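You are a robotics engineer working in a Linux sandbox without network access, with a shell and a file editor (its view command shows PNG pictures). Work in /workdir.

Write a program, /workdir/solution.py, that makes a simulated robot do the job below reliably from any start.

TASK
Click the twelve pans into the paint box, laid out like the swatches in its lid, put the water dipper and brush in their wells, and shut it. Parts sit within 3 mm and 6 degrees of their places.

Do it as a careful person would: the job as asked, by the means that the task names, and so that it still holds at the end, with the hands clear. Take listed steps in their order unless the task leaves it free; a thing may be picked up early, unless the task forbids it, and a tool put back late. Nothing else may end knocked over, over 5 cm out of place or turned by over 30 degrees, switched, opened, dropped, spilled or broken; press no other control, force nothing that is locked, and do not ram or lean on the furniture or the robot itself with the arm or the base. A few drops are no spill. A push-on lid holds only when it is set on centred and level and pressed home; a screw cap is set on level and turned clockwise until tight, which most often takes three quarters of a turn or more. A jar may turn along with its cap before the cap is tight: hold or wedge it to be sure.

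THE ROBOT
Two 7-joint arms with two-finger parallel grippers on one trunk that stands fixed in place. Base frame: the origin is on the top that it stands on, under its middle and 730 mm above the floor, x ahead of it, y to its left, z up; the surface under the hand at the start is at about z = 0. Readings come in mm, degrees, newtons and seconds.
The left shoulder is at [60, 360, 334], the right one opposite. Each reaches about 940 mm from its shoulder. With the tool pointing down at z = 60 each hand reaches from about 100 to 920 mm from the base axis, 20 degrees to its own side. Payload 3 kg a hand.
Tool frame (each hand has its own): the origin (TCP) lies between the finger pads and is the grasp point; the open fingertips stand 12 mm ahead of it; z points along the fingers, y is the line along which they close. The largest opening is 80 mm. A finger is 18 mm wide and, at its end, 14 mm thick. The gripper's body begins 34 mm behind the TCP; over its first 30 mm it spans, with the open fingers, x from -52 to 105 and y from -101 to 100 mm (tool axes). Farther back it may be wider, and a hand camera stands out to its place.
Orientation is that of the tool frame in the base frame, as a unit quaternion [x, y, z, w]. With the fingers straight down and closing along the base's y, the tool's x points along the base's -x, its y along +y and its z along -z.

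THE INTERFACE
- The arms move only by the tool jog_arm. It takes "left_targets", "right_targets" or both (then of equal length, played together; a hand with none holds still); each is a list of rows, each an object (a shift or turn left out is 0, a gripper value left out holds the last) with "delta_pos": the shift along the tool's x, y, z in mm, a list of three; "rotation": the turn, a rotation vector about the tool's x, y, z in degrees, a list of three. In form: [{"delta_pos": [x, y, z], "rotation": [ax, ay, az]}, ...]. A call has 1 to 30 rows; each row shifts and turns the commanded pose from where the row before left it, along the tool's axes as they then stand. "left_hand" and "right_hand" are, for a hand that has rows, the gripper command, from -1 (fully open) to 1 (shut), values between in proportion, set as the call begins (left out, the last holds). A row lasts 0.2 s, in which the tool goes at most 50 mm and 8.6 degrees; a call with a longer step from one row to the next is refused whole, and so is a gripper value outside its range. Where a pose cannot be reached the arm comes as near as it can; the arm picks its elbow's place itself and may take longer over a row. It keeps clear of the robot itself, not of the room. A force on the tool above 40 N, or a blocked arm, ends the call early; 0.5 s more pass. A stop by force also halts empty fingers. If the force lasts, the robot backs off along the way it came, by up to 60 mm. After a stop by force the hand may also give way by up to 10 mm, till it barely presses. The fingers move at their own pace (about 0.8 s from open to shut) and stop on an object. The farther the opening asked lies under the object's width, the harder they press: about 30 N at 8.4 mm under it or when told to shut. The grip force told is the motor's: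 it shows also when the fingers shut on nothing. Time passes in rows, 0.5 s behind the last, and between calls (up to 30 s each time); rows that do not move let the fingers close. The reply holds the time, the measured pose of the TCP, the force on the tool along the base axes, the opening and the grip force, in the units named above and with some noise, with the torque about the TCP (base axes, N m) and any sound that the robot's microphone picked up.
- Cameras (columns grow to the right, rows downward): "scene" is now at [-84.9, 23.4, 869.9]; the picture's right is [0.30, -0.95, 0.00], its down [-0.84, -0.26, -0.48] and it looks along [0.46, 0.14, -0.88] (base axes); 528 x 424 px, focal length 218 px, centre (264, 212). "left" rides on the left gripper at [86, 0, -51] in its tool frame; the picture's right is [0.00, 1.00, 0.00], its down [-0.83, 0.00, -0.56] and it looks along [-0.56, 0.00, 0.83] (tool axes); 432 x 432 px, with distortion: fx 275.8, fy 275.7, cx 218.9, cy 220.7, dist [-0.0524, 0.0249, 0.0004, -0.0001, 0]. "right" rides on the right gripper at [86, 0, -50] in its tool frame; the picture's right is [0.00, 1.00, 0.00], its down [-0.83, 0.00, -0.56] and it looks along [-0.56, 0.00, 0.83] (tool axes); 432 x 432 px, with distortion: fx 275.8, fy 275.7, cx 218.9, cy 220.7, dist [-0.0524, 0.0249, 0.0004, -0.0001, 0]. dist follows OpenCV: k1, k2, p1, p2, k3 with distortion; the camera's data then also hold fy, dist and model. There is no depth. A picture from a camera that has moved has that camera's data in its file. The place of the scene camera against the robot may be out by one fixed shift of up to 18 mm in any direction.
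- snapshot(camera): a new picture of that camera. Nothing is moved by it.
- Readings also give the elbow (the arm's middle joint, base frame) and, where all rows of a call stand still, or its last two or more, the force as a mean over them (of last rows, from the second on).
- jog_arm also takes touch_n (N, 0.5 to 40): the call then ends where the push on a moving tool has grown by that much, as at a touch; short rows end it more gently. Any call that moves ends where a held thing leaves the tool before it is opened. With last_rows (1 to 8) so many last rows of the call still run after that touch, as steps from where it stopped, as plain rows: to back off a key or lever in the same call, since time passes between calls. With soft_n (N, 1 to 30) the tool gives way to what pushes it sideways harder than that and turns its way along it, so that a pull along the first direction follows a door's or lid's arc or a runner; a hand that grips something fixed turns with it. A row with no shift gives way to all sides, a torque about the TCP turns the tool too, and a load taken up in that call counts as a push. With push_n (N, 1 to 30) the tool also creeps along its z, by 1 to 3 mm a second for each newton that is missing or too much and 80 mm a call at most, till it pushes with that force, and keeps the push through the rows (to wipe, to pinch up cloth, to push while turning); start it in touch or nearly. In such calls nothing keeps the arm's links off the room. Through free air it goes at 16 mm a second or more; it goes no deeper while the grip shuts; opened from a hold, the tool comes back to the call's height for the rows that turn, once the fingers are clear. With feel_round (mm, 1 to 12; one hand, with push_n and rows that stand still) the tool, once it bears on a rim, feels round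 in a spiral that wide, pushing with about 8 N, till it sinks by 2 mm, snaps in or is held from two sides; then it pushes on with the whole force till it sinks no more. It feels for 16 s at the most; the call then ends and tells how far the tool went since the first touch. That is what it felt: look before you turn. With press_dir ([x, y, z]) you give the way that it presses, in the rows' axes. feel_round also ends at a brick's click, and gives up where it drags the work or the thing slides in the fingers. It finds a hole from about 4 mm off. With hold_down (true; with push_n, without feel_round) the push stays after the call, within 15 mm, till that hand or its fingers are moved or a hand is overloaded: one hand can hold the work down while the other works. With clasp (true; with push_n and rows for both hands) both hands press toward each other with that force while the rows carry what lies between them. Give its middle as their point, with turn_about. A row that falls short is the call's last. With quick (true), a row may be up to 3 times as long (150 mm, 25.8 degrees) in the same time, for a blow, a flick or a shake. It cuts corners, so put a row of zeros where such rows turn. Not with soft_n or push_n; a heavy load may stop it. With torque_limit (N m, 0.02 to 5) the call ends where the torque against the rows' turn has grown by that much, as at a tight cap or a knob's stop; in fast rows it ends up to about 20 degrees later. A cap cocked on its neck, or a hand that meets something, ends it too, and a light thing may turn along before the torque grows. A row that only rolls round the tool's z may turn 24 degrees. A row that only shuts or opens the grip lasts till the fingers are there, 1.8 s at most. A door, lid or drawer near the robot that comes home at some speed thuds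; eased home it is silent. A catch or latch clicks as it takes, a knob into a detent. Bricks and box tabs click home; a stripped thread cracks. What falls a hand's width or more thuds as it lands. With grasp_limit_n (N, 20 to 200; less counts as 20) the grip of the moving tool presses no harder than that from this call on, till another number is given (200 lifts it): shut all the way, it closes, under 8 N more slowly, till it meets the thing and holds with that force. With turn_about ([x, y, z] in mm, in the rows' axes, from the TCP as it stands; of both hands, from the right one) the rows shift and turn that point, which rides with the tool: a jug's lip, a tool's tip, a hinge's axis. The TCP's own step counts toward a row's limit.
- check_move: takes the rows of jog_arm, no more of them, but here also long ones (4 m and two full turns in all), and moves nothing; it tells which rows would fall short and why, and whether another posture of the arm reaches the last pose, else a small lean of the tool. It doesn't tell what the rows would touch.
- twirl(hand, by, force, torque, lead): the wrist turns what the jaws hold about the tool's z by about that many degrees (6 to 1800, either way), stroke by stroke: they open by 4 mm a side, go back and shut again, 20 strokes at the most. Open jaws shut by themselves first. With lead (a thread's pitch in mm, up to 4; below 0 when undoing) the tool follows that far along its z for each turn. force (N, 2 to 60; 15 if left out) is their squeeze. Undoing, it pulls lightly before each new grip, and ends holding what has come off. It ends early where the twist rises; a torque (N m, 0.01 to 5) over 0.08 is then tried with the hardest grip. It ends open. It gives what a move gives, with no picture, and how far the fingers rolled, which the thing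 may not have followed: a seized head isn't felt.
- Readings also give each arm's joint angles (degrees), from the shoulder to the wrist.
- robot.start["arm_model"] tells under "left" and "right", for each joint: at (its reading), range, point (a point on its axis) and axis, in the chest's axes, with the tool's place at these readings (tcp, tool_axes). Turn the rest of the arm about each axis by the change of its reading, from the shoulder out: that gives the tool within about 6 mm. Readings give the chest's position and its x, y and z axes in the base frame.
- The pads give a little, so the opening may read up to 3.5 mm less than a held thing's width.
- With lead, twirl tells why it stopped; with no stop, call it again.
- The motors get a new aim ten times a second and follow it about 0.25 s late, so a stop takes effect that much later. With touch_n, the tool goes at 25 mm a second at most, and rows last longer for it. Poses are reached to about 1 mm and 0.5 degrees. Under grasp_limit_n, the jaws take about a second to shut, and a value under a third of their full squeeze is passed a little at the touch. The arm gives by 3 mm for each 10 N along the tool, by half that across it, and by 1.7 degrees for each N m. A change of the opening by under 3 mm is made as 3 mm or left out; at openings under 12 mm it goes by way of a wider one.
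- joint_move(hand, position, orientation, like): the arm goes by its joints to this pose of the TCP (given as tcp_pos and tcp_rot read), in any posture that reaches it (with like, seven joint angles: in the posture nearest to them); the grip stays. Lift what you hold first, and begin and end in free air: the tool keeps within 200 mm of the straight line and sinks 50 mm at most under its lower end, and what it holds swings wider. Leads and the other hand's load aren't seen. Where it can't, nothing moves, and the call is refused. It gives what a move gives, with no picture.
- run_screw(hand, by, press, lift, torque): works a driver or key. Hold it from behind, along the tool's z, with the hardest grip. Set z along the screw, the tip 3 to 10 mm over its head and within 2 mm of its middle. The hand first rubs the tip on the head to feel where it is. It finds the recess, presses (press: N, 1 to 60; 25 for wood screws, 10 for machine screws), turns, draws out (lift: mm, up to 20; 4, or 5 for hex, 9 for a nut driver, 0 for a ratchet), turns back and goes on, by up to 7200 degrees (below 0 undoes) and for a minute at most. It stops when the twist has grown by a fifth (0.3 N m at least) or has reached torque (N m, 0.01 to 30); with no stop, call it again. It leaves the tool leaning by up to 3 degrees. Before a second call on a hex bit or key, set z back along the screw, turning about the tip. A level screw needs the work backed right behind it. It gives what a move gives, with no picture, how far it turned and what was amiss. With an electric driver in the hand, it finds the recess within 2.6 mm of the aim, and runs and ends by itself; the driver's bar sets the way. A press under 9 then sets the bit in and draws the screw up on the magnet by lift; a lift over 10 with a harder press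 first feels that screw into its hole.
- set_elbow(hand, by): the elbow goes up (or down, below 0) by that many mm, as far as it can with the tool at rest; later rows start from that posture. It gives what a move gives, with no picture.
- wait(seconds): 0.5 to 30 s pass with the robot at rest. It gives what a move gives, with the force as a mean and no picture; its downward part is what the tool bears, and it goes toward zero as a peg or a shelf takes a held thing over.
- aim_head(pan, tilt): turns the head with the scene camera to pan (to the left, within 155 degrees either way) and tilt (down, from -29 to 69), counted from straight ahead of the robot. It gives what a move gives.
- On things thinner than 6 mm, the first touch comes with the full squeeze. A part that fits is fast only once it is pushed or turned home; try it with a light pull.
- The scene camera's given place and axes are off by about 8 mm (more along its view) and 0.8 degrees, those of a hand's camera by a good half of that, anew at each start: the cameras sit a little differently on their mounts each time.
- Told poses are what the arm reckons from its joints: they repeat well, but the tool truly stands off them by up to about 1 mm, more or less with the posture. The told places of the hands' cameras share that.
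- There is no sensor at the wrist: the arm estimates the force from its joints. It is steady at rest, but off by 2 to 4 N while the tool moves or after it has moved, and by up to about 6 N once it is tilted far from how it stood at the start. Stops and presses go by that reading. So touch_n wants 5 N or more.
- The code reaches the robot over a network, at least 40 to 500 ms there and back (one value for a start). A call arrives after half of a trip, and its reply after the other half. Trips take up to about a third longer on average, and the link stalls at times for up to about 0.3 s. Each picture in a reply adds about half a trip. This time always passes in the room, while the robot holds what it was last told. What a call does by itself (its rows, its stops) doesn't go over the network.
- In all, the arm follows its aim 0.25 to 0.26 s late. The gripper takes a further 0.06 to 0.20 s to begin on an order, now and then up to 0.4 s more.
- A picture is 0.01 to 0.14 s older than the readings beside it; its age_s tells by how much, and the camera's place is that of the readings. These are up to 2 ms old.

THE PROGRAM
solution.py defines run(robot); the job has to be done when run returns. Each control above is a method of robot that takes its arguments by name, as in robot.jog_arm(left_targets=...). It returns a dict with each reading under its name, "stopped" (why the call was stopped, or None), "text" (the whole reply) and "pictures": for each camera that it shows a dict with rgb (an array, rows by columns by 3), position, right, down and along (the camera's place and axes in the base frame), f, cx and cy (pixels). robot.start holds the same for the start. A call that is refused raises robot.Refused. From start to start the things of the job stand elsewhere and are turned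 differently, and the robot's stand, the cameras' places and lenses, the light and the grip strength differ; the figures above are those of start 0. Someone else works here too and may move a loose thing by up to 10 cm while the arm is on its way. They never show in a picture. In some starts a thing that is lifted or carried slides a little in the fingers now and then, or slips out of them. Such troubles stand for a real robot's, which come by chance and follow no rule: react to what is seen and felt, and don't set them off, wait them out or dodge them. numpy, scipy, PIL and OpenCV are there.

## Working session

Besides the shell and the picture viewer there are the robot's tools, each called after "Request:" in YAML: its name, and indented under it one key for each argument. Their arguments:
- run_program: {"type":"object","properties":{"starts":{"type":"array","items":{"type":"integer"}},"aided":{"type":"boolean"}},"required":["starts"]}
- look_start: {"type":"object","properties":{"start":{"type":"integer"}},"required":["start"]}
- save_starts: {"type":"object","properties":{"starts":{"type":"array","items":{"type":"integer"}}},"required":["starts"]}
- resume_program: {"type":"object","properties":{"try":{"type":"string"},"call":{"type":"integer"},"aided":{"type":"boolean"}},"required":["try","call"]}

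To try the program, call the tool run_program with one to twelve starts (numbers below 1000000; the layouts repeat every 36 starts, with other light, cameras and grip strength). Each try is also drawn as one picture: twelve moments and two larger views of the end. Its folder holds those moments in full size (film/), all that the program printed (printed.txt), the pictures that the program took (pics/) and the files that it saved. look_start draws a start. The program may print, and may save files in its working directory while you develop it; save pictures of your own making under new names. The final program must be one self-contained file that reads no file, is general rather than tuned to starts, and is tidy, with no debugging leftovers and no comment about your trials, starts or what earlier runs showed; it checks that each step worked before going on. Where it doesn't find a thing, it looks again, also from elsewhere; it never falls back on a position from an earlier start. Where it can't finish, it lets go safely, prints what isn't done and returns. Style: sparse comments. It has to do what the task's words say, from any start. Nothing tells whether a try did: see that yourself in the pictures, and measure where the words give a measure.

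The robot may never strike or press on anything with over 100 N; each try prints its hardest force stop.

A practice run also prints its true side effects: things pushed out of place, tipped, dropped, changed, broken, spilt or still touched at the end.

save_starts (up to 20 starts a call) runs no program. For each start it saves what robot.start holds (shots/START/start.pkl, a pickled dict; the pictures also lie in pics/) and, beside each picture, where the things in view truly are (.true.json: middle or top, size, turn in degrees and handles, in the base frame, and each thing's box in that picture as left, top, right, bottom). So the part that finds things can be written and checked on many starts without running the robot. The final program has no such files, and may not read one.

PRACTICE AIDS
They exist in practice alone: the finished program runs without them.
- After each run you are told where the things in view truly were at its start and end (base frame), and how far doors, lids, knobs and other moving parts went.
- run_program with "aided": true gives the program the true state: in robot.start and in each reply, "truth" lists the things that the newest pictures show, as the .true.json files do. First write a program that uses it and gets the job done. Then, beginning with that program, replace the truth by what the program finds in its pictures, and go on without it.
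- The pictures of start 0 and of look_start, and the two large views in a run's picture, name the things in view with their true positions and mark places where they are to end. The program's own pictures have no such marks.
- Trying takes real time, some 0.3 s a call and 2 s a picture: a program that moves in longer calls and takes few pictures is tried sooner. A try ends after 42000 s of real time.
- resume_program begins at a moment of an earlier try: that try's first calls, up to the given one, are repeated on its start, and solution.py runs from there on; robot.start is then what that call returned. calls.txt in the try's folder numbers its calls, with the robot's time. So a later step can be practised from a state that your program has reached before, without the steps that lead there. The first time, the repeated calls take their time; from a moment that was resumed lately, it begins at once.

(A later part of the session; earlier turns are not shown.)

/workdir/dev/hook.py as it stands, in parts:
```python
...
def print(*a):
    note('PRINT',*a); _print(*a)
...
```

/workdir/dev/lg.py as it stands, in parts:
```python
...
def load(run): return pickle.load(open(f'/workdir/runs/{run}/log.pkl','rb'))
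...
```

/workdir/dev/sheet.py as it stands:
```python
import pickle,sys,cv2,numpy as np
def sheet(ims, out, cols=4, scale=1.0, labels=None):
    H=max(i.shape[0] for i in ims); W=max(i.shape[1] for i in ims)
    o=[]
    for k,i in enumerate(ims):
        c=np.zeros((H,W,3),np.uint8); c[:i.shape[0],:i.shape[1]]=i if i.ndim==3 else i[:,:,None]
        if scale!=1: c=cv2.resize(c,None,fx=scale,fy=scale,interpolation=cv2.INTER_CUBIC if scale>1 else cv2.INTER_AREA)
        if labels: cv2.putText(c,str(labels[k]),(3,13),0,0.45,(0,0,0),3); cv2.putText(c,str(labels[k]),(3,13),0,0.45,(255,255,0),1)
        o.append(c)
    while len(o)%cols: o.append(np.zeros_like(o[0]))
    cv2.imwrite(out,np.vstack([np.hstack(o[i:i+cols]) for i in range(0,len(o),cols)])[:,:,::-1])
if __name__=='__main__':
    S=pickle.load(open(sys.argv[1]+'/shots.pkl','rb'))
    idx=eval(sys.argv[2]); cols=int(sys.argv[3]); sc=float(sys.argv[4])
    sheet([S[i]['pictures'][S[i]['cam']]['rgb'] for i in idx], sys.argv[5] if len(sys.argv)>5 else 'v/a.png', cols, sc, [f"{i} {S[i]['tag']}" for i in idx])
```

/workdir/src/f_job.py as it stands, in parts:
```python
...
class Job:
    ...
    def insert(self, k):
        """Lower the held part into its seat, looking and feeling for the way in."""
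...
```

```bash
cd /workdir && cat src/f_job.py
```

```text
# Grasps

HOVER = 40.0
MOST_ATTEMPTS = 70
GRIP_HEIGHT = {PAN: 12.0, DIPPER: 11.0, BRUSH: 9.7}
PLAY = {PAN: 1.0, DIPPER: 1.8, BRUSH: 2.8}
SET_DOWN_LEANS = np.arange(-21.0, 46.0, 6.0)
NUDGES = ((0, 0), (0, 0), (0.7, 0), (-0.7, 0), (0, 0.7), (0, -0.7), (1.4, 0), (-1.4, 0))


def seating_grasps(shape):
    """Tool poses in the part's frame from which it can go straight into its seat, with their costs."""
    spin, along = grid(np.arange(0, 360, 15 if shape is DIPPER else 180),
                       (-14, 2, -30) if shape is BRUSH else (0,)).T
    grasps = pose(turn(EZ, spin) @ DOWN, along[:, None] * EX + GRIP_HEIGHT[shape] * EZ)
    return grasps, np.abs(along - along[0]) / 8


def fetching_grasps(shape, T):
    """Grasps that only serve to bring a part into the open and set it upright, with their costs."""
    skews = (0, -12, 12, -24, 24, -39, 39)
    if shape is PAN:
        frames = [(np.eye(3), 0, 0), (turn(EZ, 90), 0, 1.5), (turn(EX, 90), 0, 3)]
    elif shape is DIPPER:
        frames, skews = [(turn(EZ, spin), 0, 0) for spin in range(0, 180, 15)], (0,)
    else:
        frames = [(np.eye(3), along, abs(along + 14) / 10) for along in (-14, 10, -35, -52, 38)]
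        skews += (-55, 55)
    flip, pitch, roll, skew, back, lift = grid(
        (0, 180), np.arange(0, 360, 7.5), (0, -12, 12), skews, (7, 11), (0, 2.5, 5)).T
    up, set_down_ups = T[2, :3], turn(EY, -SET_DOWN_LEANS) @ -EZ
    skewed, turned = turn(up, skew), turn(EZ, flip) @ turn(EY, pitch) @ turn(EX, roll)
    grasps, costs = [], []
    for frame, along, cost in frames:
        R = skewed @ frame @ turned
        lean, reach = angle_between(R[:, :, 2], -up), back - lift * (R[:, :, 2] @ up)
        tilt_left = angle_between(R[:, None, 2], set_down_ups).min(1)
        total = (cost + lean / 15 + np.abs(roll) / 4 + np.abs(skew) / 5 + (reach - 7) / 3
                 + tilt_left / 6 + 8 * (tilt_left > 40))
        good = (lean < 55) & (reach < TIP)
        grasps.append(backed(pose(R, along * EX + lift[:, None] * up), back[:, None])[good])
        costs.append(total[good])
    return np.concatenate(grasps), np.concatenate(costs)


def width_across(shape, grasps):
    across = np.abs(grasps[..., :3, 1])
    if shape is DIPPER:
        return 2 * (shape.half[0] * norm(across[..., :2]) + shape.half[2] * across[..., 2])
    if shape is BRUSH:
        return (12.5 + 18 * across[..., 0]) / norm(across[..., 1:])
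    return 2 * across @ shape.half


def grasp_options(part):
    """Grasps in the part's frame, finger openings, costs, and whether each serves for seating."""
    seating, cheap = seating_grasps(part.shape)
    fetching, dear = fetching_grasps(part.shape, part.pose)
    grasps, costs = np.concatenate([seating, fetching]), np.r_[cheap, dear + 30]
    direct = np.arange(len(grasps)) < len(seating)
    if part.failures > 1:
        costs = costs + np.random.default_rng(part.failures).uniform(0, 12, len(costs)) + 30 * direct
    width = width_across(part.shape, grasps)
    openings = np.ceil(np.r_[width + 14, width + 6])
    return np.r_[grasps, grasps], openings, np.r_[costs, costs + 6], np.r_[direct, direct]


def lid_sweep(box, along, flip, tilt, aside):
    """Tool poses that take the lid's edge between the open fingers and lead it down."""
    poses = []
    for angle in np.linspace(LID_OPEN + 4, 12, 15):
        lowering = np.clip((110 - angle) / 50, 0, 1)
        corner = apply(lid_frame(box, angle), (along, LID_LENGTH, -LID_DEPTH * (1 - lowering)))
        R = box[:3, :3] @ turn(EX, np.interp(angle, (12, LID_OPEN), (tilt, -tilt))) @ DOWN
        pad = (0, LID_CAGE / 2 * (1 - 2 * lowering), -2)
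        poses.append(pose(R @ turn(EY, aside) @ turn(EZ, flip), corner - R @ pad))
    return np.array([backed(poses[0], 45)] + poses + [backed(poses[-1], 45)])


# The job

class Job:
    def __init__(self, robot):
        self.scene = Scene(robot)
        self.arm, self.camera = self.scene.arm, self.scene.camera
        self.carried = self.held = self.last_place = None
        self.slides, self.attempts, self.shut = collections.Counter(), 0, False

    def hold(self, shape, held):
        self.carried, self.held = shape, held
        self.arm.load = shape.block(held)

    def let_go(self, wider):
        self.arm.load = self.carried = None
        self.arm.grip(min(self.arm.opening + wider, 80))

    def pick(self, part):
        """Take a part up; True if the grasp serves for seating it."""
        arm, scene, shape = self.arm, self.scene, part.shape
        grasps, openings, costs, direct = grasp_options(part)
        sizes, size_of = np.unique(openings, return_inverse=True)
        bodies = np.array([hand_blocks(size) for size in sizes])[size_of]
        goals = part.pose @ grasps
        k = arm.begin_any(np.stack([backed(goals, HOVER), goals], 1), costs, bodies, scene.obstacles(part), 1.0)
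        if k is None:
            raise Trouble(f'no way to take hold of a {shape.name}')
        note('grasp', 'direct' if direct[k] else 'FETCH', untwist(grasps[k]), 'cost', costs[k], 'lean', angle_between(goals[k][:3, 2], -EZ), arm.joints)  #D
        arm.grip(openings[k])
        view = self.camera.shoot()
        fit = fit_part([view] + part.views[:2], shape, part.pose, (1, 1, 0.5, 0.3, 0.3, 2), scene.occluders(part))
        note('  hover', untwist(inv(part.pose) @ fit.pose), fit.match, fit.pose[:3, 3])  #D
        if not scene.borne_out(part, fit.pose, [view]) and part.failures < 2:
            raise Trouble(f'the {shape.name} does not lie as it did')
        goal = fit.pose @ grasps[k]
        arm.move(backed(goal, 24))
        goal = shifted(goal, np.clip(arm.command[:3, 3] - arm.tool[:3, 3], -1, 1) * 0.5)
        if not any(arm.move(goal, step=5, touch_n=8) or norm(arm.tool[:3, 3] - goal[:3, 3]) < 2 for _ in range(2)):
            arm.move(backed(arm.command, HOVER))
            raise Trouble(f'the fingers met something on their way to a {shape.name}')
        arm.grip(0)
        width = width_across(shape, grasps[k])
        note('  gripped', arm.opening, width, arm.tool[:3, 3] - goal[:3, 3])  #D
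        if arm.opening < 7:
            arm.grip(openings[k])
            arm.move(backed(arm.command, HOVER))
            raise Trouble(f'the fingers missed a {shape.name}')
        held = inv(arm.tool) @ fit.pose
        if shape is DIPPER:
            held = pose(swing(-EZ, held[:3, 2]) @ DOWN, held[:3, 3])
        if shape is BRUSH and not direct[k]:
            held = pose(swing(held[:3, 0], held[:3, 0] * (1, 0, 1))) @ held
        scene.parts.remove(part)
        self.hold(shape, pose(held[:3, :3], held[:3, 3] * (1, 0, 1)))
        arm.move(shifted(backed(arm.command, 4), 4 * EZ), backed(arm.command, HOVER), step=12)
        return direct[k] and abs(arm.opening + 0.8 - width) < 2.5

    def set_down(self):
        """Put the held part, as upright as the grasp allows, on a free place within easy reach."""
        arm, scene, shape = self.arm, self.scene, self.carried
        spots = apply(scene.board, grid(np.arange(-330, 331, 30), np.arange(-75, 136, 30), [0]))
        spots = spots[spots[:, 0] > 220]
        tall = np.array(scene.box_blocks() + list(ROBOT_FEET))
        room = np.minimum(distance_to(spots, np.array(scene.loose_blocks() + list(tall))).min(1),
                          distance_to(spots + 40 * EZ, tall).min(1) - 40)
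        stretch = norm(spots[:, :2] - arm.model.shoulder[:2])
        awkward = (np.maximum(norm(shape.half) + 50 - room, 0) / 2 + np.maximum(np.abs(stretch - 520) - 170, 0) / 5
                   + norm(spots - arm.tool[:3, 3]) / 100)
        spot, yaw, lean = grid(np.argsort(awkward)[:12], np.arange(0, 360, 30), SET_DOWN_LEANS).T
        spot = spot.astype(int)
        R = turn(EZ, yaw) @ DOWN @ turn(EY, lean) @ self.held[:3, :3]
        rests = pose(R, spots[spot] + shape.depth(R)[:, None] * EZ)
        goals = rests @ inv(self.held)
        costs = awkward[spot] + angle_between(R[:, :, 2], EZ) / 3
        paths = np.stack([shifted(goals, HOVER * EZ), shifted(goals, 3 * EZ)], 1)
        k = arm.begin_any(paths, costs, arm.body(min(arm.opening + 14, 80)), scene.obstacles(), 2.0)
        if k is None:
            raise Trouble(f'no place to set a {shape.name} down')
        note('set down', rests[k][:3, 3], 'lean', lean[k], 'tilt', angle_between(R[k, :, 2], EZ))  #D
        self.last_place = rests[k][:3, 3]
        arm.move(shifted(goals[k], 12 * EZ), step=15)
        arm.touch(-EZ, 13, step=2)
        self.let_go(14)
        arm.move(shifted(backed(arm.command, HOVER), 5 * EZ), step=15)

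    def check_hold(self, view):
        """See how far the held part has slid down in the fingers; False if it is not to be relied on."""
        shape, tool = self.carried, view.tool
        fits = [fit_part([view], HELD_PAN if shape is PAN else shape, tool @ shifted(self.held, slide * EZ),
                         (0.15, 0.6, 1.5, 0.3, 0.8, 1), axes=tool[:3, :3], reaches=(1.6, 1, 1))
                for slide in (0, 1.5, 3)]
        fit = max(fits, key=lambda fit: fit.evidence + 8 * (fit is fits[0]))
        slide = (inv(tool) @ fit.pose - self.held)[:3, 3]
        note('  held', untwist(pose(DOWN) @ self.held), 'slide', slide, rotvec((inv(tool) @ fit.pose @ inv(self.held))[:3, :3]), np.array([f.evidence for f in fits]))  #D
        if fit.evidence < (15 if abs(slide[2]) < 1 else 35) or not -1.5 < slide[2] < 4:
            return False
        self.hold(shape, shifted(self.held, slide * (0, 0.5, 1)))
        return True

    def carry_over(self, seat):
        """Bring the held part over its seat; tell the seat's pose in the box as it will be entered."""
        arm, scene = self.arm, self.scene
        homes = seat.pose @ pose(turn(EZ, [0] if seat.shape is BRUSH else [0, 180]))
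        goals = scene.box @ homes @ inv(self.held)
        paths = np.stack([shifted(goals, 20 * scene.box[:3, 2]), goals], 1)
        costs = np.abs((inv(scene.box) @ goals @ self.camera.mount)[:, 0, 3]) / 60
        k = arm.begin_any(paths, costs, arm.body(), np.array(scene.furniture()), 1.0)
        if k is None:
            raise Trouble(f'no way to carry a {seat.shape.name} to its well')
        return homes[k]

    def insert(self, k):
        """Lower the held part into its seat, looking and feeling for the way in."""
        arm, scene, seat, shape = self.arm, self.scene, SEATS[k], self.carried
        home = self.carry_over(seat)
        arm.sounds = ''
        for nudge in NUDGES:
            view = self.camera.shoot()
            if not scene.track_box(view, [shape.block(view.tool @ self.held, 1.0)]):
                scene.regain_box()
                home = self.carry_over(seat)
                continue
            if not self.check_hold(view) and self.slides[k] < 3:
                self.slides[k] += 1
                raise Trouble(f'the {shape.name} has slid in the fingers')
            up = scene.box[:3, 2]
            goal = scene.box @ shifted(home, (*nudge, 0)) @ inv(self.held)
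            above = shifted(goal, up * (WELL_DEPTH + 2))
            height = max(dot(arm.command[:3, 3] - above[:3, 3], up), 3)
            arm.move(shifted(above, up * height), above, step=6)
            arm.settle(above, 0.25)
            note('  above', (arm.tool[:3, 3] - above[:3, 3]) @ scene.box[:3, :3], rotvec(above[:3, :3].T @ arm.tool[:3, :3]))  #D
            for _ in range(2):
                arm.touch(-up, dot(arm.tool[:3, 3] - goal[:3, 3], up) + 1.0)
                left = dot(arm.tool[:3, 3] - goal[:3, 3], up)
                note('  touch', (arm.tool[:3, 3] - goal[:3, 3]) @ scene.box[:3, :3], arm.force)  #D
                if left < WELL_DEPTH - 1.7:
                    return
            note('  BLOCKED', nudge)  #D
            arm.move(shifted(arm.command, 6 * up), step=6)
        raise Trouble(f'a {shape.name} would not go into its well')

    def press_on(self, point, sound, limit):
        """Press on a point of the box with shut fingertips; tell how high above it they were stopped."""
        arm, box = self.arm, self.scene.box
        up = box[:3, 2]
        goal = pose(swing(arm.command[:3, 2], -up) @ arm.command[:3, :3], apply(box, point) + TIP * up)
        arm.move(shifted(goal, 10 * up), step=15)
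        arm.grip(0)
        arm.move(shifted(goal, 5 * up))
        for _ in range(2):
            arm.touch(-up, dot(arm.tool[:3, 3] - goal[:3, 3], up) + 4, step=1.5)
            height = dot(arm.tool[:3, 3] - goal[:3, 3], up)
            if height < 2.5:
                break
        note('  top', height, arm.sounds)  #D
        if height < 3.5:
            arm.press(-up, sound, limit)
        arm.move(shifted(goal, 30 * up), step=15)
        return height

    def is_seated(self, k, view):
        scene, (shape, home) = self.scene, SEATS[k]
        others = [SEATS[j].shape.block(scene.box @ SEATS[j].pose) for j in scene.filled - {k}]
        deck = block((*-BOX_HALF, -BOX_HEIGHT), (*BOX_HALF, -1), scene.box)
        fit = fit_part([view], shape, scene.box @ home, (1, 0.5, 1, 2, 2, 2), others + [deck], scene.box[:3, :3])
        off = untwist(inv(scene.box @ home) @ fit.pose)
        note('  seated', k, off, np.array(fit[1:]))  #D
        return fit.match > 0.25 and fit.evidence > 25 and norm(off[:3]) < PLAY[shape] and norm(off[3:]) < 5

    def examine(self, part):
        """Take a close look at a part, from a new side after each failure."""
        scene, place = self.scene, part.pose[:3, 3]
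        distance = 180 if part.shape is BRUSH else 145
        facing = part.pose[:3, 2] * LEVEL * 0.7 + EZ
        if part.failures:
            facing = facing + 0.4 * turn(EZ, 130 * part.failures) @ EX
        if scene.on_box(place):
            scene.review(scene.look_round(place, distance, 40 * part.failures))
        else:
            scene.review(scene.look(place, distance, facing))

    def stow(self, part):
        """One attempt at bringing a part nearer to its seat."""
        scene, shape = self.scene, part.shape
        self.last_place = part.pose[:3, 3]
        self.examine(part)
        if part not in scene.parts:
            return
        k, doubt = scene.seats_for_parts().get(part, (None, np.inf))
        note('STOW', shape.name, k, doubt, part.pose[:3, 3], len(part.colours), 't', self.arm.reading['t'])  #D
        if part.colours and doubt > 0.5 * (1 + part.failures * (PAN not in scene.missing())):
            if not scene.on_box(self.last_place):
                raise Trouble('the colour of a pan is in doubt')
            doubt = np.inf
        if self.pick(part) and np.isfinite(doubt):
            self.insert(k)
            self.secure(k)
        else:
            self.set_down()

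    def secure(self, k):
        """Let go of a part in its seat, click it home if it is a pan, and see that it sits."""
        arm, scene, (shape, home) = self.arm, self.scene, SEATS[k]
        self.let_go(5)
        self.last_place = apply(scene.box, home[:3, 3])
        arm.move(shifted(arm.command, scene.box[:3, 2] * (16 if shape is PAN else 45)), step=10)
        for _ in range(3 if shape is PAN else 0):
            if self.press_on(home[:3, 3] + shape.half[2] * EZ, 'snap', 34) > 3.5 or 'snap' in arm.sounds:
                break
        arm.grip(80)
        view = self.camera.shoot()
        scene.track_box(view, [shape.block(scene.box @ home)])
        if self.is_seated(k, view) or 'snap' in arm.sounds:
            scene.filled.add(k)

    def recover(self):
        """Free the hand after a step that failed."""
        arm = self.arm
        if arm.load is not None:
            try:
                arm.move(shifted(arm.command, 20 * EZ), step=10)
                self.set_down()
            except Dropped:
                pass
        if arm.load is None:
            if self.carried:
                self.last_place, self.carried = np.r_[arm.tool[:2, 3], 13.0], None
            arm.move(shifted(arm.command, 15 * EZ))
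            arm.grip(80)

    def find_missing(self):
        """Look where a part was last, then everywhere."""
        scene = self.scene
        near = scene.board[:3, 3] if self.last_place is None else self.last_place
        trays = sorted(scene.trays(), key=lambda tray: beyond(tray, BOX_HALF, near))
        likely = 2 * (self.last_place is not None and beyond(trays[0], BOX_HALF, near) < 30)
        scene.review(scene.look(near, 240))
        for tray in trays[:likely] + [None, None] + trays[likely:]:
            if not scene.missing():
                break
            if tray is None:
                scene.review(scene.survey())
            else:
                scene.search_tray(tray)

    def next_part(self):
        """Strays on the box come first, then the pans, the nearest of them first."""
        scene = self.scene
        origin = scene.box[:3, 3] if self.last_place is None else self.last_place

        def turn_of(part):
            place = part.pose[:3, 3]
            return (part.failures // 2, not scene.on_box(place), (PAN, DIPPER, BRUSH).index(part.shape),
                    part.failures, norm(place - origin))

        return min((part for part in scene.seats_for_parts() if part.failures < 6), default=None, key=turn_of)

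    def fill(self):
        scene, fruitless = self.scene, 0
        while self.attempts < MOST_ATTEMPTS:
            if scene.missing() and fruitless < (1 if self.next_part() else 2):
                self.find_missing()
                fruitless += bool(scene.missing())
            elif scene.missing() and self.last_place is not None:
                scene.review(scene.look(self.last_place, 240))
            part = self.next_part()
            if part is None:
                return
            self.attempts += 1
            try:
                self.stow(part)
            except Trouble as trouble:
                print(f'Trying again: {trouble}.')
                part.failures += 1
                self.recover()

    def inspect(self):
        """Look the filled box over, and strike off what does not sit in its seat."""
        scene = self.scene
        doubtful = set(scene.filled)
        for lean in (0, 20, -20):
            for view in scene.look(scene.box[:3, 3], 200, scene.box[:3, :3] @ turn(EX, lean) @ EZ):
                if not scene.track_box(view):
                    scene.regain_box()
                doubtful = {k for k in doubtful if not self.is_seated(k, view)}
            if not doubtful:
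                break
        scene.filled -= doubtful
        return not doubtful

    def shut_lid(self):
        arm, scene = self.arm, self.scene
        ways = grid((-45, 45, -75, 75), (0, 180), (30, 20), (0, -15, 15, -30, 30))
        costs = np.abs(ways) @ (0.1, 0, -0.3, 0.1)
        for _ in range(3):
            paths = np.array([lid_sweep(scene.box, *way) for way in ways])
            arm.grip(LID_CAGE)
            around = np.array(scene.furniture() + [base_block(scene.box)])
            k = arm.begin_any(paths, costs, arm.body(), around, 2.0)
            if k is None:
                raise Trouble('the lid is out of reach')
            note('lid', ways[k], arm.joints)  #D
            arm.sounds = ''
            arm.move(*paths[k, 1:], step=11)
            scene.lid_angle = 0.0
            height = self.press_on(np.array([0, 14 - BOX_HALF[1], LID_DEPTH]), 'click', 32)
            self.shut = abs(height) < 4 and 'click' in arm.sounds
            if self.shut:
                return
            scene.lid_angle = LID_OPEN
        raise Trouble('the lid did not click shut')

    def work(self):
        self.scene.explore()
        for _ in range(3):
            self.fill()
            if self.inspect():
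                break
        if len(self.scene.filled) == len(SEATS):
            self.shut_lid()

    def withdraw(self):
        arm = self.arm
        if arm.load is not None:
            arm.load = None
            arm.touch(-EZ, arm.tool[2, 3], step=4)
            self.let_go(10)
        arm.move(shifted(backed(arm.command, 40), EZ * max(120 - arm.command[2, 3], 0)))

    def undone(self):
        counts = ((shape.name, len(self.scene.free_seats(shape))) for shape in (PAN, DIPPER, BRUSH))
        return [f'{n} {name} not in place' for name, n in counts if n] + ['lid not shut'] * (not self.shut)


def run(robot):
    job = Job(robot)
    for step in (lambda: park_right_arm(robot), job.work, job.withdraw):
        try:
            step()
        except (Trouble, robot.Refused) as trouble:
            print(f'Stopped: {trouble}.')
    print('Not done: ' + ', '.join(job.undone()) + '.' if job.undone() else 'The paint box is filled and shut.')
```

```bash
cd /workdir && cat dev/build.sh dev/hook.py dev/ed.py dev/off.py dev/lg.py; ls dev runs; cat dev/plan_all.py
```

```text
#!/bin/bash
cd /workdir
python3 - "$1" <<'P'
import sys,glob,re
s='\n\n\n'.join(open(f).read().strip('\n') for f in sorted(glob.glob('src/*.py')))+'\n'
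if sys.argv[1]=='final': s=''.join(l for l in s.splitlines(True) if not l.rstrip().endswith('#D'))
else: s+=open('dev/hook.py').read()
open('solution.py','w').write(s); compile(s,'solution.py','exec'); print(len(s.splitlines()),'lines')
P


import pickle as _pk, time as _tm, traceback as _tb
np.set_printoptions(suppress=True,precision=2,linewidth=250)
_NOTES=open('notes.txt','w')
def note(*a):
    _NOTES.write('[%d] '%(len(REC.log)-1)+' '.join('%.2f'%x if isinstance(x,(float,np.floating)) else str(x) for x in a)+'\n'); _NOTES.flush()
CAP=1300
_print=print
def print(*a):
    note('PRINT',*a); _print(*a)
class _Rec:
    def __init__(s, r):
        s._r=r; s.start=r.start; s.Refused=r.Refused; s.log=[('start',{},r.start)]
    def __getattr__(s, name):
        f=getattr(s._r,name)
        def call(**kw):
            if len(s.log)>CAP: raise KeyError('dev cap')
            try: out=f(**kw)
            except s.Refused as e:
                s.log.append((name,kw,str(e))); note('   REFUSED',name,str(e)[:200]); raise
            s.log.append((name,kw,out))
            ex=[x[:200] for x in out['text'].split('\n') if not x.startswith(('left_','right_','t:','chest','head','taken','left joints','right joints','every row')) and 'changed by as much' not in x]
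            if ex: note('   call',name,ex)
            return out
        return call
_run=run
def run(robot):
    r=_Rec(robot); t=_tm.process_time(); w=_tm.time(); globals()['REC']=r
    try: _run(r)
    except Exception:
        print(_tb.format_exc()[-900:])
    finally:
        _pk.dump(r.log,open('log.pkl','wb'))
        print('cpu %.0f s, wall %.0f s, %d calls, %d pictures'%(_tm.process_time()-t,_tm.time()-w,len(r.log),sum(l[0]=='snapshot' for l in r.log)))
def sub(f,a,b,n=1):
    f=[x for x in __import__('glob').glob('/workdir/src/%s_*.py'%f)][0] if len(f)==1 else f
    s=open(f).read(); assert s.count(a)>=1,(f,a); open(f,'w').write(s.replace(a,b) if n==0 else s.replace(a,b,n))
def between(f,a,b,new):
    f=[x for x in __import__('glob').glob('/workdir/src/%s_*.py'%f)][0] if len(f)==1 else f
    s=open(f).read(); i=s.index(a); j=s.index(b,i) if b else len(s); open(f,'w').write(s[:i]+new+s[j:])
"""offline: load the sources and rebuild views from a log"""
import pickle,sys,re,glob,numpy as np
sys.path.insert(0,'/workdir/dev')
from sheet import sheet
np.set_printoptions(suppress=True,precision=2,linewidth=170)
for _f in sorted(glob.glob('/workdir/src/*.py')):
    exec(compile(open(_f).read(),_f,'exec'),globals())
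class FakeRobot:
    def __init__(s,start): s.start=start
class Log:
    def __init__(s,run,corr=None):
        s.L=pickle.load(open(f'/workdir/runs/{run}/log.pkl','rb'))
        s.robot=FakeRobot(s.L[0][2]); s.arm=Arm(s.robot,None); s.cam=Camera(s.robot,s.arm)
        s.snaps=[i for i,l in enumerate(s.L) if l[0]=='snapshot']
        for i in s.snaps:
            s.arm.reading=s.reading(i); s.cam.mounts.append(inv(s.arm.tool)@told_pose(s.L[i][2]['pictures']['left']))
        if corr is not None: s.cam.correction=twist(np.array(corr))
    def reading(s,i):
        while not(isinstance(s.L[i][2],dict) and 'left_tcp_pos' in s.L[i][2]): i-=1
        return s.L[i][2]
    def view(s,i):
        v=View(s.L[i][2]['pictures']['left'],s.cam,s.reading(i)['left_opening']); v.i=i; v.raw=s.L[i][2]['pictures']['left']['rgb']; return v
    def truth(s,upto):
        tr={}
        for l in s.L[:upto+1]:
            if isinstance(l[2],dict):
                for t in l[2].get('truth',[]): tr[t['name']]=t
        return tr
CORR={'009_start15':[2.81,1.39,4.27,0.21,0.12,0.22],'009_start0':[-4.24,1.83,-1.68,-0.43,-0.66,-0.07]}
BOX={'009_start15':[559.84,208.13,19.62,-2.63,0.94,36.49],'009_start0':[441.73,217.22,19.13,-2.56,0.74,39.55]}
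def draw(v,shape,T,size=160,mm=50,lines=True):
    c=v.project(T[:3,3]); z=v.focal[0]/v.local(T[:3,3])[2]; k=size/(mm*z)
    M=np.array([[k,0,size/2-k*c[0]],[0,k,size/2-k*c[1]]])
    im=cv2.warpAffine(v.raw,M,(size,size),flags=cv2.INTER_CUBIC)
    if lines:
        P,_,_,w=shape.edges(T,v.eye)
        for p,wi,kd in zip(v.project(P),w,shape.kinds):
            if wi>0: cv2.circle(im,tuple(np.round((M@np.r_[p,1])*16).astype(int)),14,(0,255,255) if kd==PAINT else (255,0,255),-1,cv2.LINE_AA,4)
    return im
def note(*a): print(*['%.2f'%x if isinstance(x,(float,np.floating)) else x for x in a])
def open_run(run):
    notes=open(f'/workdir/runs/{run}/notes.txt').read().split('\n')
    m=[re.search(r'box \[(.*?)\] corr \[(.*?)\].*board \[(.*?)\]',l) for l in notes]; m=[x for x in m if x][0]
    g=Log(run,np.array(m[2].split(),float)); g.box=twist(np.array(m[1].split(),float)); g.board=twist(np.array(m[3].split(),float)); g.notes=notes
    return g
import pickle,sys,numpy as np
sys.path.insert(0,'/workdir/dev')
from sheet import sheet
def load(run): return pickle.load(open(f'/workdir/runs/{run}/log.pkl','rb'))
if __name__=='__main__':
    L=load(sys.argv[1]); snaps=[i for i,l in enumerate(L) if l[0]=='snapshot']
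    idx=eval(sys.argv[2]); cols=int(sys.argv[3]); sc=float(sys.argv[4])
    sheet([list(L[i][2]['pictures'].values())[0]['rgb'] for i in idx], sys.argv[5] if len(sys.argv)>5 else 'v/a.png', cols, sc, idx)
dev:
base.py
build.sh
cam.py
collect.py
ed.py
geo.py
held.py
hook.py
lg.py
lidgap.py
off.py
plan_all.py
pr.sh
sheet.py

runs:
003_start1
004_start1
005_start1
006_start1
007_start1
008_start1
009_start0
009_start15
010_start1
011_start1
011_start2
012_start2
013_start1
013_start2
import sys,time,json; sys.path.insert(0,'/workdir/dev')
from off import *
def truth_scene(s):
    st=pickle.load(open(f'/workdir/shots/{s}/start.pkl','rb')); tr={}
    for f in glob.glob(f'/workdir/shots/{s}/**/*.true.json',recursive=True):
        j=json.load(open(f))
        for t in (j if isinstance(j,list) else j.get('things',j.get('truth'))): tr[t['name']]=t
    sc=Scene(FakeRobot(st)); b=tr['paint box']
    def bad(c): return sum(((np.abs(np.array(t['centre'][:2])-c)<BOARD_HALF).all())!=(t['foot_top_z'][0]>4) for n,t in tr.items() if ('pan' in n or 'dip' in n or 'brush' in n) and t['tilt']<3)+abs(c[0]-b['centre'][0])/1000
    sc.board=pose(p=(*min(grid((450,500,550),(10,60)),key=bad),8))
    sc.box=pose(turn(EX,-b['tilt'])@turn(EZ,b['yaw']),np.array(b['centre'])+7*EZ)
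    for n,t in tr.items():
        sh=PAN if 'pan' in n else DIPPER if 'dipper' in n else BRUSH if 'brush' in n else None
        if sh:
            p=Part(sh); R=turn(EZ,t['yaw']); p.name=n; p.tilt=t['tilt']
            if t['tilt']>80: R=R@turn(EY,90)
            elif t['tilt']>3: R=turn(EX,-t['tilt'])@R
            p.pose=pose(R,(*t['centre'][:2],t['foot_top_z'][0]+sh.depth(R))); sc.parts.append(p)
    return sc
if __name__=='__main__':
  for s in range(36):
    sc=truth_scene(s); arm=sc.arm; out=[]; t0=time.time(); n=len(sc.parts)
    for p in sorted(sc.parts,key=lambda p:((PAN,DIPPER,BRUSH).index(p.shape),norm(p.pose[:3,3]-sc.box[:3,3]))):
        G,O,C,D=grasp_options(p); sizes,so=np.unique(O,return_inverse=True); B=np.array([hand_blocks(x) for x in sizes])[so]; goals=p.pose@G
        r=next(arm.choices(np.stack([backed(goals,HOVER),goals],1),C,B,sc.obstacles(p),1.0),None)
        if r is None: out.append('NONE %s %s t%d'%(p.name[:6],p.pose[:2,3],p.tilt))
        elif not D[r[0]]: out.append('f' if C[r[0]]<39 else '%s %s t%d c%.0f l%.0f'%(p.name[:6],p.pose[:2,3],p.tilt,C[r[0]]-30,angle_between(goals[r[0]][:3,2],-EZ)))
        sc.parts.remove(p)
    ways=grid((-45, 45, -75, 75), (0, 180), (30, 20), (0, -15, 15, -30, 30)); paths=np.array([lid_sweep(sc.box,*w) for w in ways])
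    L=[ways[i].astype(int).tolist() for i,q in arm.choices(paths,np.abs(ways) @ (0.1, 0, -0.3, 0.1),hand_blocks(46),np.array(sc.furniture()+[base_block(sc.box)]),2.0)]
    print(s,n,'%.1fs'%(time.time()-t0),'lid',len(L),L[:1],'|'.join(out))
```

```bash
cd /workdir && grep -n "STOW\|Trying\|regain\|set down\|no look" runs/013_start2/notes.txt | head -80; cat runs/013_start2/printed.txt | head -30
```

```text
22:[51] STOW pan 7 0.00 [719.98 178.24  12.8 ] 4 t 85.30
26:[64] set down [610.   -35.    14.87] lean 21.00 tilt 1.35
32:[74] STOW pan 7 0.00 [609.85 -34.82  14.51] 2 t 114.80
50:[114] STOW pan 11 0.00 [426.57 239.87   6.48] 3 t 165.20
69:[152] STOW pan 3 0.00 [690.64  87.8   13.92] 6 t 213.10
93:[204] STOW pan 5 0.00 [711.12 307.11   6.53] 4 t 276.50
97:[219] set down [520.    25.    14.81] lean 21.00 tilt 1.54
101:[229] STOW pan 5 0.00 [517.31  26.74  14.52] 2 t 308.80
118:[266] STOW pan 0 0.00 [611.8   52.64  13.79] 8 t 353.60
136:[304] STOW pan 6 0.00 [284.01 145.64  14.15] 4 t 403.40
140:[315] set down [340.   145.    14.53] lean 15.00 tilt 0.12
148:[325] STOW pan 6 0.00 [340.36 144.49  14.48] 2 t 431.10
165:[359] STOW pan 1 0.00 [244.26 278.05   6.29] 4 t 471.70
168:[364] PRINT Trying again: the pan does not lie as it did.
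170:[369] STOW pan 4 0.00 [174.21 152.69  14.1 ] 5 t 490.30
174:[380] set down [310.   115.    14.81] lean 21.00 tilt 1.46
201:[444] STOW pan 4 0.00 [310.17 115.05  14.32] 8 t 604.50
219:[486] STOW pan 9 0.00 [761.71  89.3   14.29] 11 t 657.40
236:[524] STOW pan 8 0.00 [850.68 235.29   6.1 ] 4 t 704.50
240:[537] set down [640.    -5.    14.57] lean -15.00 tilt 0.24
243:[547] STOW pan 8 0.00 [639.93  -4.45  14.47] 2 t 734.70
260:[583] STOW pan 2 0.00 [240.19  49.79  13.94] 10 t 781.50
276:[622] STOW pan 10 0.00 [896.77  92.49  14.37] 6 t 832.20
280:[636] set down [640.    -5.    14.89] lean 39.00 tilt 1.43
283:[646] STOW pan 10 0.00 [640.04  -5.34  14.49] 2 t 867.80
300:[682] STOW pan 1 0.00 [151.41 261.32   6.3 ] 6 t 912.60
304:[697] set down [310.   115.    14.55] lean 45.00 tilt 0.19
308:[707] STOW pan 1 0.00 [310.35 114.33  14.47] 2 t 945.20
326:[743] STOW dipper 12 0.00 [293.25 -14.32  16.44] 0 t 990.20
337:[768] STOW brush 13 0.00 [861.15 -39.83  13.48] 0 t 1025.60
341:[781] set down [580.   -65.    17.56] lean 27.00 tilt 3.11
344:[792] STOW brush 13 0.00 [584.66 -61.14  13.32] 0 t 1057.10
350:[811] regain box 0.17
351:[841] regain box 0.94
354:[850] regain box 0.22
355:[874] regain box 0.80
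358:[883] regain box 0.22
359:[913] regain box 0.89
362:[922] regain box 0.22
363:[946] regain box 0.78
366:[955] regain box 0.15
367:[985] regain box 0.89
370:[994] regain box 0.20
371:[1018] regain box 0.78
374:[1027] regain box 0.15
375:[1057] regain box 0.93
378:[1066] regain box 0.22
379:[1090] regain box 0.79
380:[1093] PRINT Trying again: a brush would not go into its well.
381:[1096] set down [550.   -35.    17.38] lean -3.00 tilt 2.97
384:[1108] STOW brush 13 0.00 [548.19 -34.99  13.  ] 0 t 1463.80
390:[1127] regain box 0.15
391:[1157] regain box 0.93
400:[1176] regain box 0.20
401:[1200] regain box 0.78
404:[1209] regain box 0.22
405:[1239] regain box 0.91
408:[1248] regain box 0.11
409:[1272] regain box 0.80
412:[1281] regain box 0.22
416:    scene.regain_box()
418:  File "solution.py", line 1181, in regain_box
Trying again: the pan does not lie as it did.
Trying again: a brush would not go into its well.
insert(k)
    ~~~~~~~~~~~^^^
  File "solution.py", line 1493, in insert
    scene.regain_box()
    ~~~~~~~~~~~~~~~~^^
  File "solution.py", line 1181, in regain_box
    views = self.survey() if attempt else self.look(self.box[:3, 3], 330)
            ~~~~~~~~~~~^^
  File "solution.py", line 1132, in survey
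    return [view for xy in next(self.surveys) for view in self.look(np.r_[xy, 0.0], 290)]
                                                          ~~~~~~~~~^^^^^^^^^^^^^^^^^^^^^
  File "solution.py", line 1125, in look
    return [self.camera.shoot()]
            ~~~~~~~~~~~~~~~~~^^
  File "solution.py", line 532, in shoot
    self.arm.take_reply(self.robot.wait(seconds=0.5))
                        ~~~~~~~~~~~~~~~^^^^^^^^^^^^^
  File "solution.py", line 1734, in call
    if len(s.log)>CAP: raise KeyError('dev cap')
                       ^^^^^^^^^^^^^^^^^^^^^^^^^
KeyError: 'dev cap'

cpu 104 s, wall 1581 s, 1301 calls, 258 pictures
```

```bash
cd /workdir && sed -n 160,205p runs/013_start2/notes.txt | cut -c1-170; sed -n 337,360p runs/013_start2/notes.txt | cut -c1-170; sed -n 384,400p runs/013_start2/notes.txt | cut -c1-170
```

```text
[351]    call jog_arm ['heard: snap']
[351]   press [-8.   0.9 18.2] [-8.4  2.  21.3] [497.1 202.1  39.4] heard: snap
[356]   track box [ 0.35  0.26 -0.19 -0.08  0.08  0.15] 0.92
[356]   seated 6 [ 0.28 -0.08 -0.2   0.02  1.03 -0.18] [74.97  0.75]
[359]   place pan [244.26 278.05   6.29] tilt 0 ev 341 m 0.77 1 3
[359] STOW pan 1 0.00 [244.26 278.05   6.29] 4 t 471.70
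[361] grasp direct [  0.   0.  12.   0. 180.   0.] cost 0.00 lean 0.00 [  48.1   10.8  -39.7  164.2 -136.7  -10.2 -194.3]
[364]   hover [-0.03 -0.03 -0.26 -0.02  0.02  0.02] 0.55 [244.24 278.01   6.03]
[364] PRINT Trying again: the pan does not lie as it did.
[369]   place pan [174.21 152.69  14.1 ] tilt 0 ev 389 m 0.83 1 3
[369] STOW pan 4 0.00 [174.21 152.69  14.1 ] 5 t 490.30
[371] grasp FETCH [   4.21    0.     10.16   -0.   -157.5    -0.  ] cost 33.08 lean 22.50 [ 61.1   0.3   7.3 170.  -36.3  29.6 -14.3]
[374]   hover [-0.08  0.03  0.05  0.03  0.04 -0.17] 0.91 [174.27 152.75  14.15]
[377]   gripped 29.20 30.00 [-0.01  0.26  0.3 ]
[380] set down [310.   115.    14.81] lean 21.00 tilt 1.46
[387]   place pan [240.06  49.89  14.32] tilt 0 ev 344 m 0.76 1 3
[387]   place dipper [293.05 -14.46  16.  ] tilt 0 ev 180 m 0.50 1 3
[387]   place pan [250.21 274.07  13.77] tilt 55 ev -21 m 0.07 1 0
[387]   place pan [310.25 114.91  14.51] tilt 0 ev 96 m 0.81 1 0
[417]   place brush [860.94 -39.92  13.43] tilt 0 ev 217 m 0.52 1 1
[417]   place pan [240.07  49.93  14.4 ] tilt 0 ev 410 m 0.76 2 3
[417]   place dipper [292.76 -14.93  16.15] tilt 0 ev 68 m 0.27 2 0
[417]   place pan [761.62  89.61  14.16] tilt 0 ev 508 m 0.74 3 3
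[417]   place pan [850.01 236.52   6.04] tilt 166 ev 113 m 0.81 2 0
[417]   place pan [896.25  92.57  14.36] tilt 0 ev 205 m 0.63 2 1
[417]   place pan [309.96 114.9   14.53] tilt 0 ev 348 m 0.80 3 1
[417]   place pan [291.3  -14.22  14.6 ] tilt 180 ev 21 m 0.32 2 0
[417]   place pan [151.13 261.2    6.35] tilt 0 ev 222 m 0.61 3 0
[417]   place pan [465.6  234.25  27.83] tilt 34 ev 26 m 0.29 1 0
[441]   place brush [861.06 -40.01  13.38] tilt 0 ev 323 m 0.50 1 2
[441]   place pan [240.09  49.78  14.53] tilt 0 ev 438 m 0.83 2 3
[441]   place pan [761.55  89.46  14.29] tilt 0 ev 485 m 0.76 3 3
[441]   place pan [850.34 235.24   6.15] tilt 0 ev 267 m 0.50 3 2
[441]   place pan [896.38  92.57  14.35] tilt 0 ev 351 m 0.65 2 3
[441]   place pan [309.88 114.95  14.46] tilt 0 ev 526 m 0.81 3 3
[441]   place pan [151.11 261.38   6.17] tilt 0 ev 367 m 0.64 2 3
[441]   place pan [290.88 -14.61  14.52] tilt 180 ev 26 m 0.36 2 0
[441]   place dipper [292.69 -14.56  16.06] tilt 0 ev 88 m 0.44 2 0
[441]   place dipper [602.23 260.52  18.95] tilt 65 ev 37 m 0.30 2 0
[444]   place pan [240.31  49.97  14.1 ] tilt 0 ev 344 m 0.73 1 3
[444]   place pan [310.17 115.05  14.32] tilt 0 ev 367 m 0.80 1 3
[444] STOW pan 4 0.00 [310.17 115.05  14.32] 8 t 604.50
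[446] grasp direct [  0.   0.  12. 180.  -0.   0.] cost 0.00 lean 0.00 [ 39.7   6.6   3.9 163.9  -3.1   9.4 -13.6]
[449]   hover [ 0.02 -0.24 -0.08 -0.01 -0.03  0.02] 0.83 [310.37 115.18  14.24]
[452]   gripped 29.20 30.00 [-0.01  0.6  -0.36]
[459]   track box [ 0.37 -0.29 -0.44  0.06 -0.02  0.02] 0.90
[768] STOW brush 13 0.00 [861.15 -39.83  13.48] 0 t 1025.60
[770] grasp FETCH [-54.72   2.2   11.06 155.45 -55.05  41.66] cost 45.54 lean 29.99 [  33.3   66.9   -5.    62.7  -16.5   23.3 -144.4]
[773]   hover [ 0.31  0.03  0.02  0.02  0.01 -0.2 ] 0.55 [861.41 -39.65  13.5 ]
[776]   gripped 10.30 30.66 [0.33 0.65 2.64]
[781] set down [580.   -65.    17.56] lean 27.00 tilt 3.11
[789]   place brush [584.63 -61.06  13.44] tilt 0 ev 105 m 0.48 1 0
[792]   place brush [584.66 -61.14  13.32] tilt 0 ev 213 m 0.57 1 1
[792] STOW brush 13 0.00 [584.66 -61.14  13.32] 0 t 1057.10
[794] grasp direct [-14.    0.    9.7 180.   -0.    0. ] cost 0.00 lean 0.01 [ 36.   43.    4.4  96.6  -4.3  40.5 -78.1]
[797]   hover [-0.27 -0.08 -0.03 -0.   -0.12  0.03] 0.51 [584.6  -61.42  13.29]
[800]   gripped 11.90 12.50 [-0.21 -0.2   0.27]
[807]   track box [-1.79 -0.12  0.27  0.02  0.12  0.12] 0.25
[807]   track box [-2.62 -0.17  0.06  0.01  0.03  0.15] 0.25
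[811] regain box 0.17
[841] regain box 0.94
[846]   track box [ 0.84  0.36 -0.08 -0.01 -0.04  0.02] 0.12
[846]   track box [ 0.85  0.36 -0.07 -0.01 -0.04  0.02] 0.12
[850] regain box 0.22
[874] regain box 0.80
[879]   track box [-0.45  0.2   0.   -0.    0.    0.2 ] 0.25
[879]   track box [-0.46  0.2   0.   -0.    0.    0.19] 0.25
[883] regain box 0.22
[913] regain box 0.89
[918]   track box [ 0.87 -0.12 -0.08 -0.02 -0.04 -0.03] 0.19
[1108] STOW brush 13 0.00 [548.19 -34.99  13.  ] 0 t 1463.80
[1110] grasp direct [-14.    0.    9.7 180.   -0.    0. ] cost 0.00 lean 2.51 [  37.2   34.6    2.7  113.3   -6.2   30.3 -135.5]
[1113]   hover [ 0.11 -0.06  0.02 -0.    0.08 -0.01] 0.70 [548.3  -35.05  13.03]
[1116]   gripped 11.90 12.50 [ 0.06  0.2  -0.28]
[1123]   track box [-1.35  0.59  0.03  0.01  0.01  0.11] 0.25
[1123]   track box [-1.35  0.59  0.03  0.01  0.01  0.11] 0.25
[1127] regain box 0.15
[1157] regain box 0.93
[1162]   track box [ 1.26  0.09 -0.02 -0.01  0.   -0.06] 0.44
[1162]   held [-14.1    0.    -9.3   -0.14  -0.2  179.92] slide [-0.    0.12 -0.08] [-0.   -0.21  0.03] [46.34 45.98 45.68]
[1167]   above [-0.02  0.15 -0.13] [ 0.13 -0.01 -0.32]
[1168]   touch [-0.    0.22  3.67] [-1.3  0.8  1.7]
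[1169]   touch [ 0.62 -0.02  3.66] [-1.4 -0.6  1.5]
[1169]   BLOCKED (0, 0)
[1172]   track box [ 0.65  0.27 -0.02 -0.   -0.01 -0.04] 0.14
[1172]   track box [ 0.65  0.27 -0.02 -0.   -0.01 -0.04] 0.14
[1176] regain box 0.20
```

```bash
cd /workdir && python3 -c "
import sys; sys.path.insert(0,'dev')
from lg import *
L=load('013_start2'); print([i for i,l in enumerate(L) if l[0]=='snapshot' and (350<i<450 or 760<i<860)])
" && python3 dev/lg.py 013_start2 '[359,364,369,808,811,847]' 3 1.0 v/a.png
```

```text
[356, 359, 364, 369, 374, 387, 390, 393, 396, 399, 402, 405, 408, 411, 414, 417, 420, 423, 426, 429, 432, 435, 438, 441, 444, 449, 765, 768, 773, 789, 792, 797, 807, 811, 814, 817, 820, 823, 826, 829, 832, 835, 838, 841, 846, 850, 853, 856, 859]Traceback (most recent call last):
  File "/workdir/dev/lg.py", line 8, in <module>
    sheet([list(L[i][2]['pictures'].values())[0]['rgb'] for i in idx], sys.argv[5] if len(sys.argv)>5 else 'v/a.png', cols, sc, idx)
           ~~~~~~~~~~~~~~~~~~~~~~~~~~~~~~~~~~^^^
IndexError: list index out of range
```

```bash
cd /workdir && python3 dev/lg.py 013_start2 '[387,765,807,811,1162,1172]' 3 1.0 v/a.png
```

```text
(no output)
```

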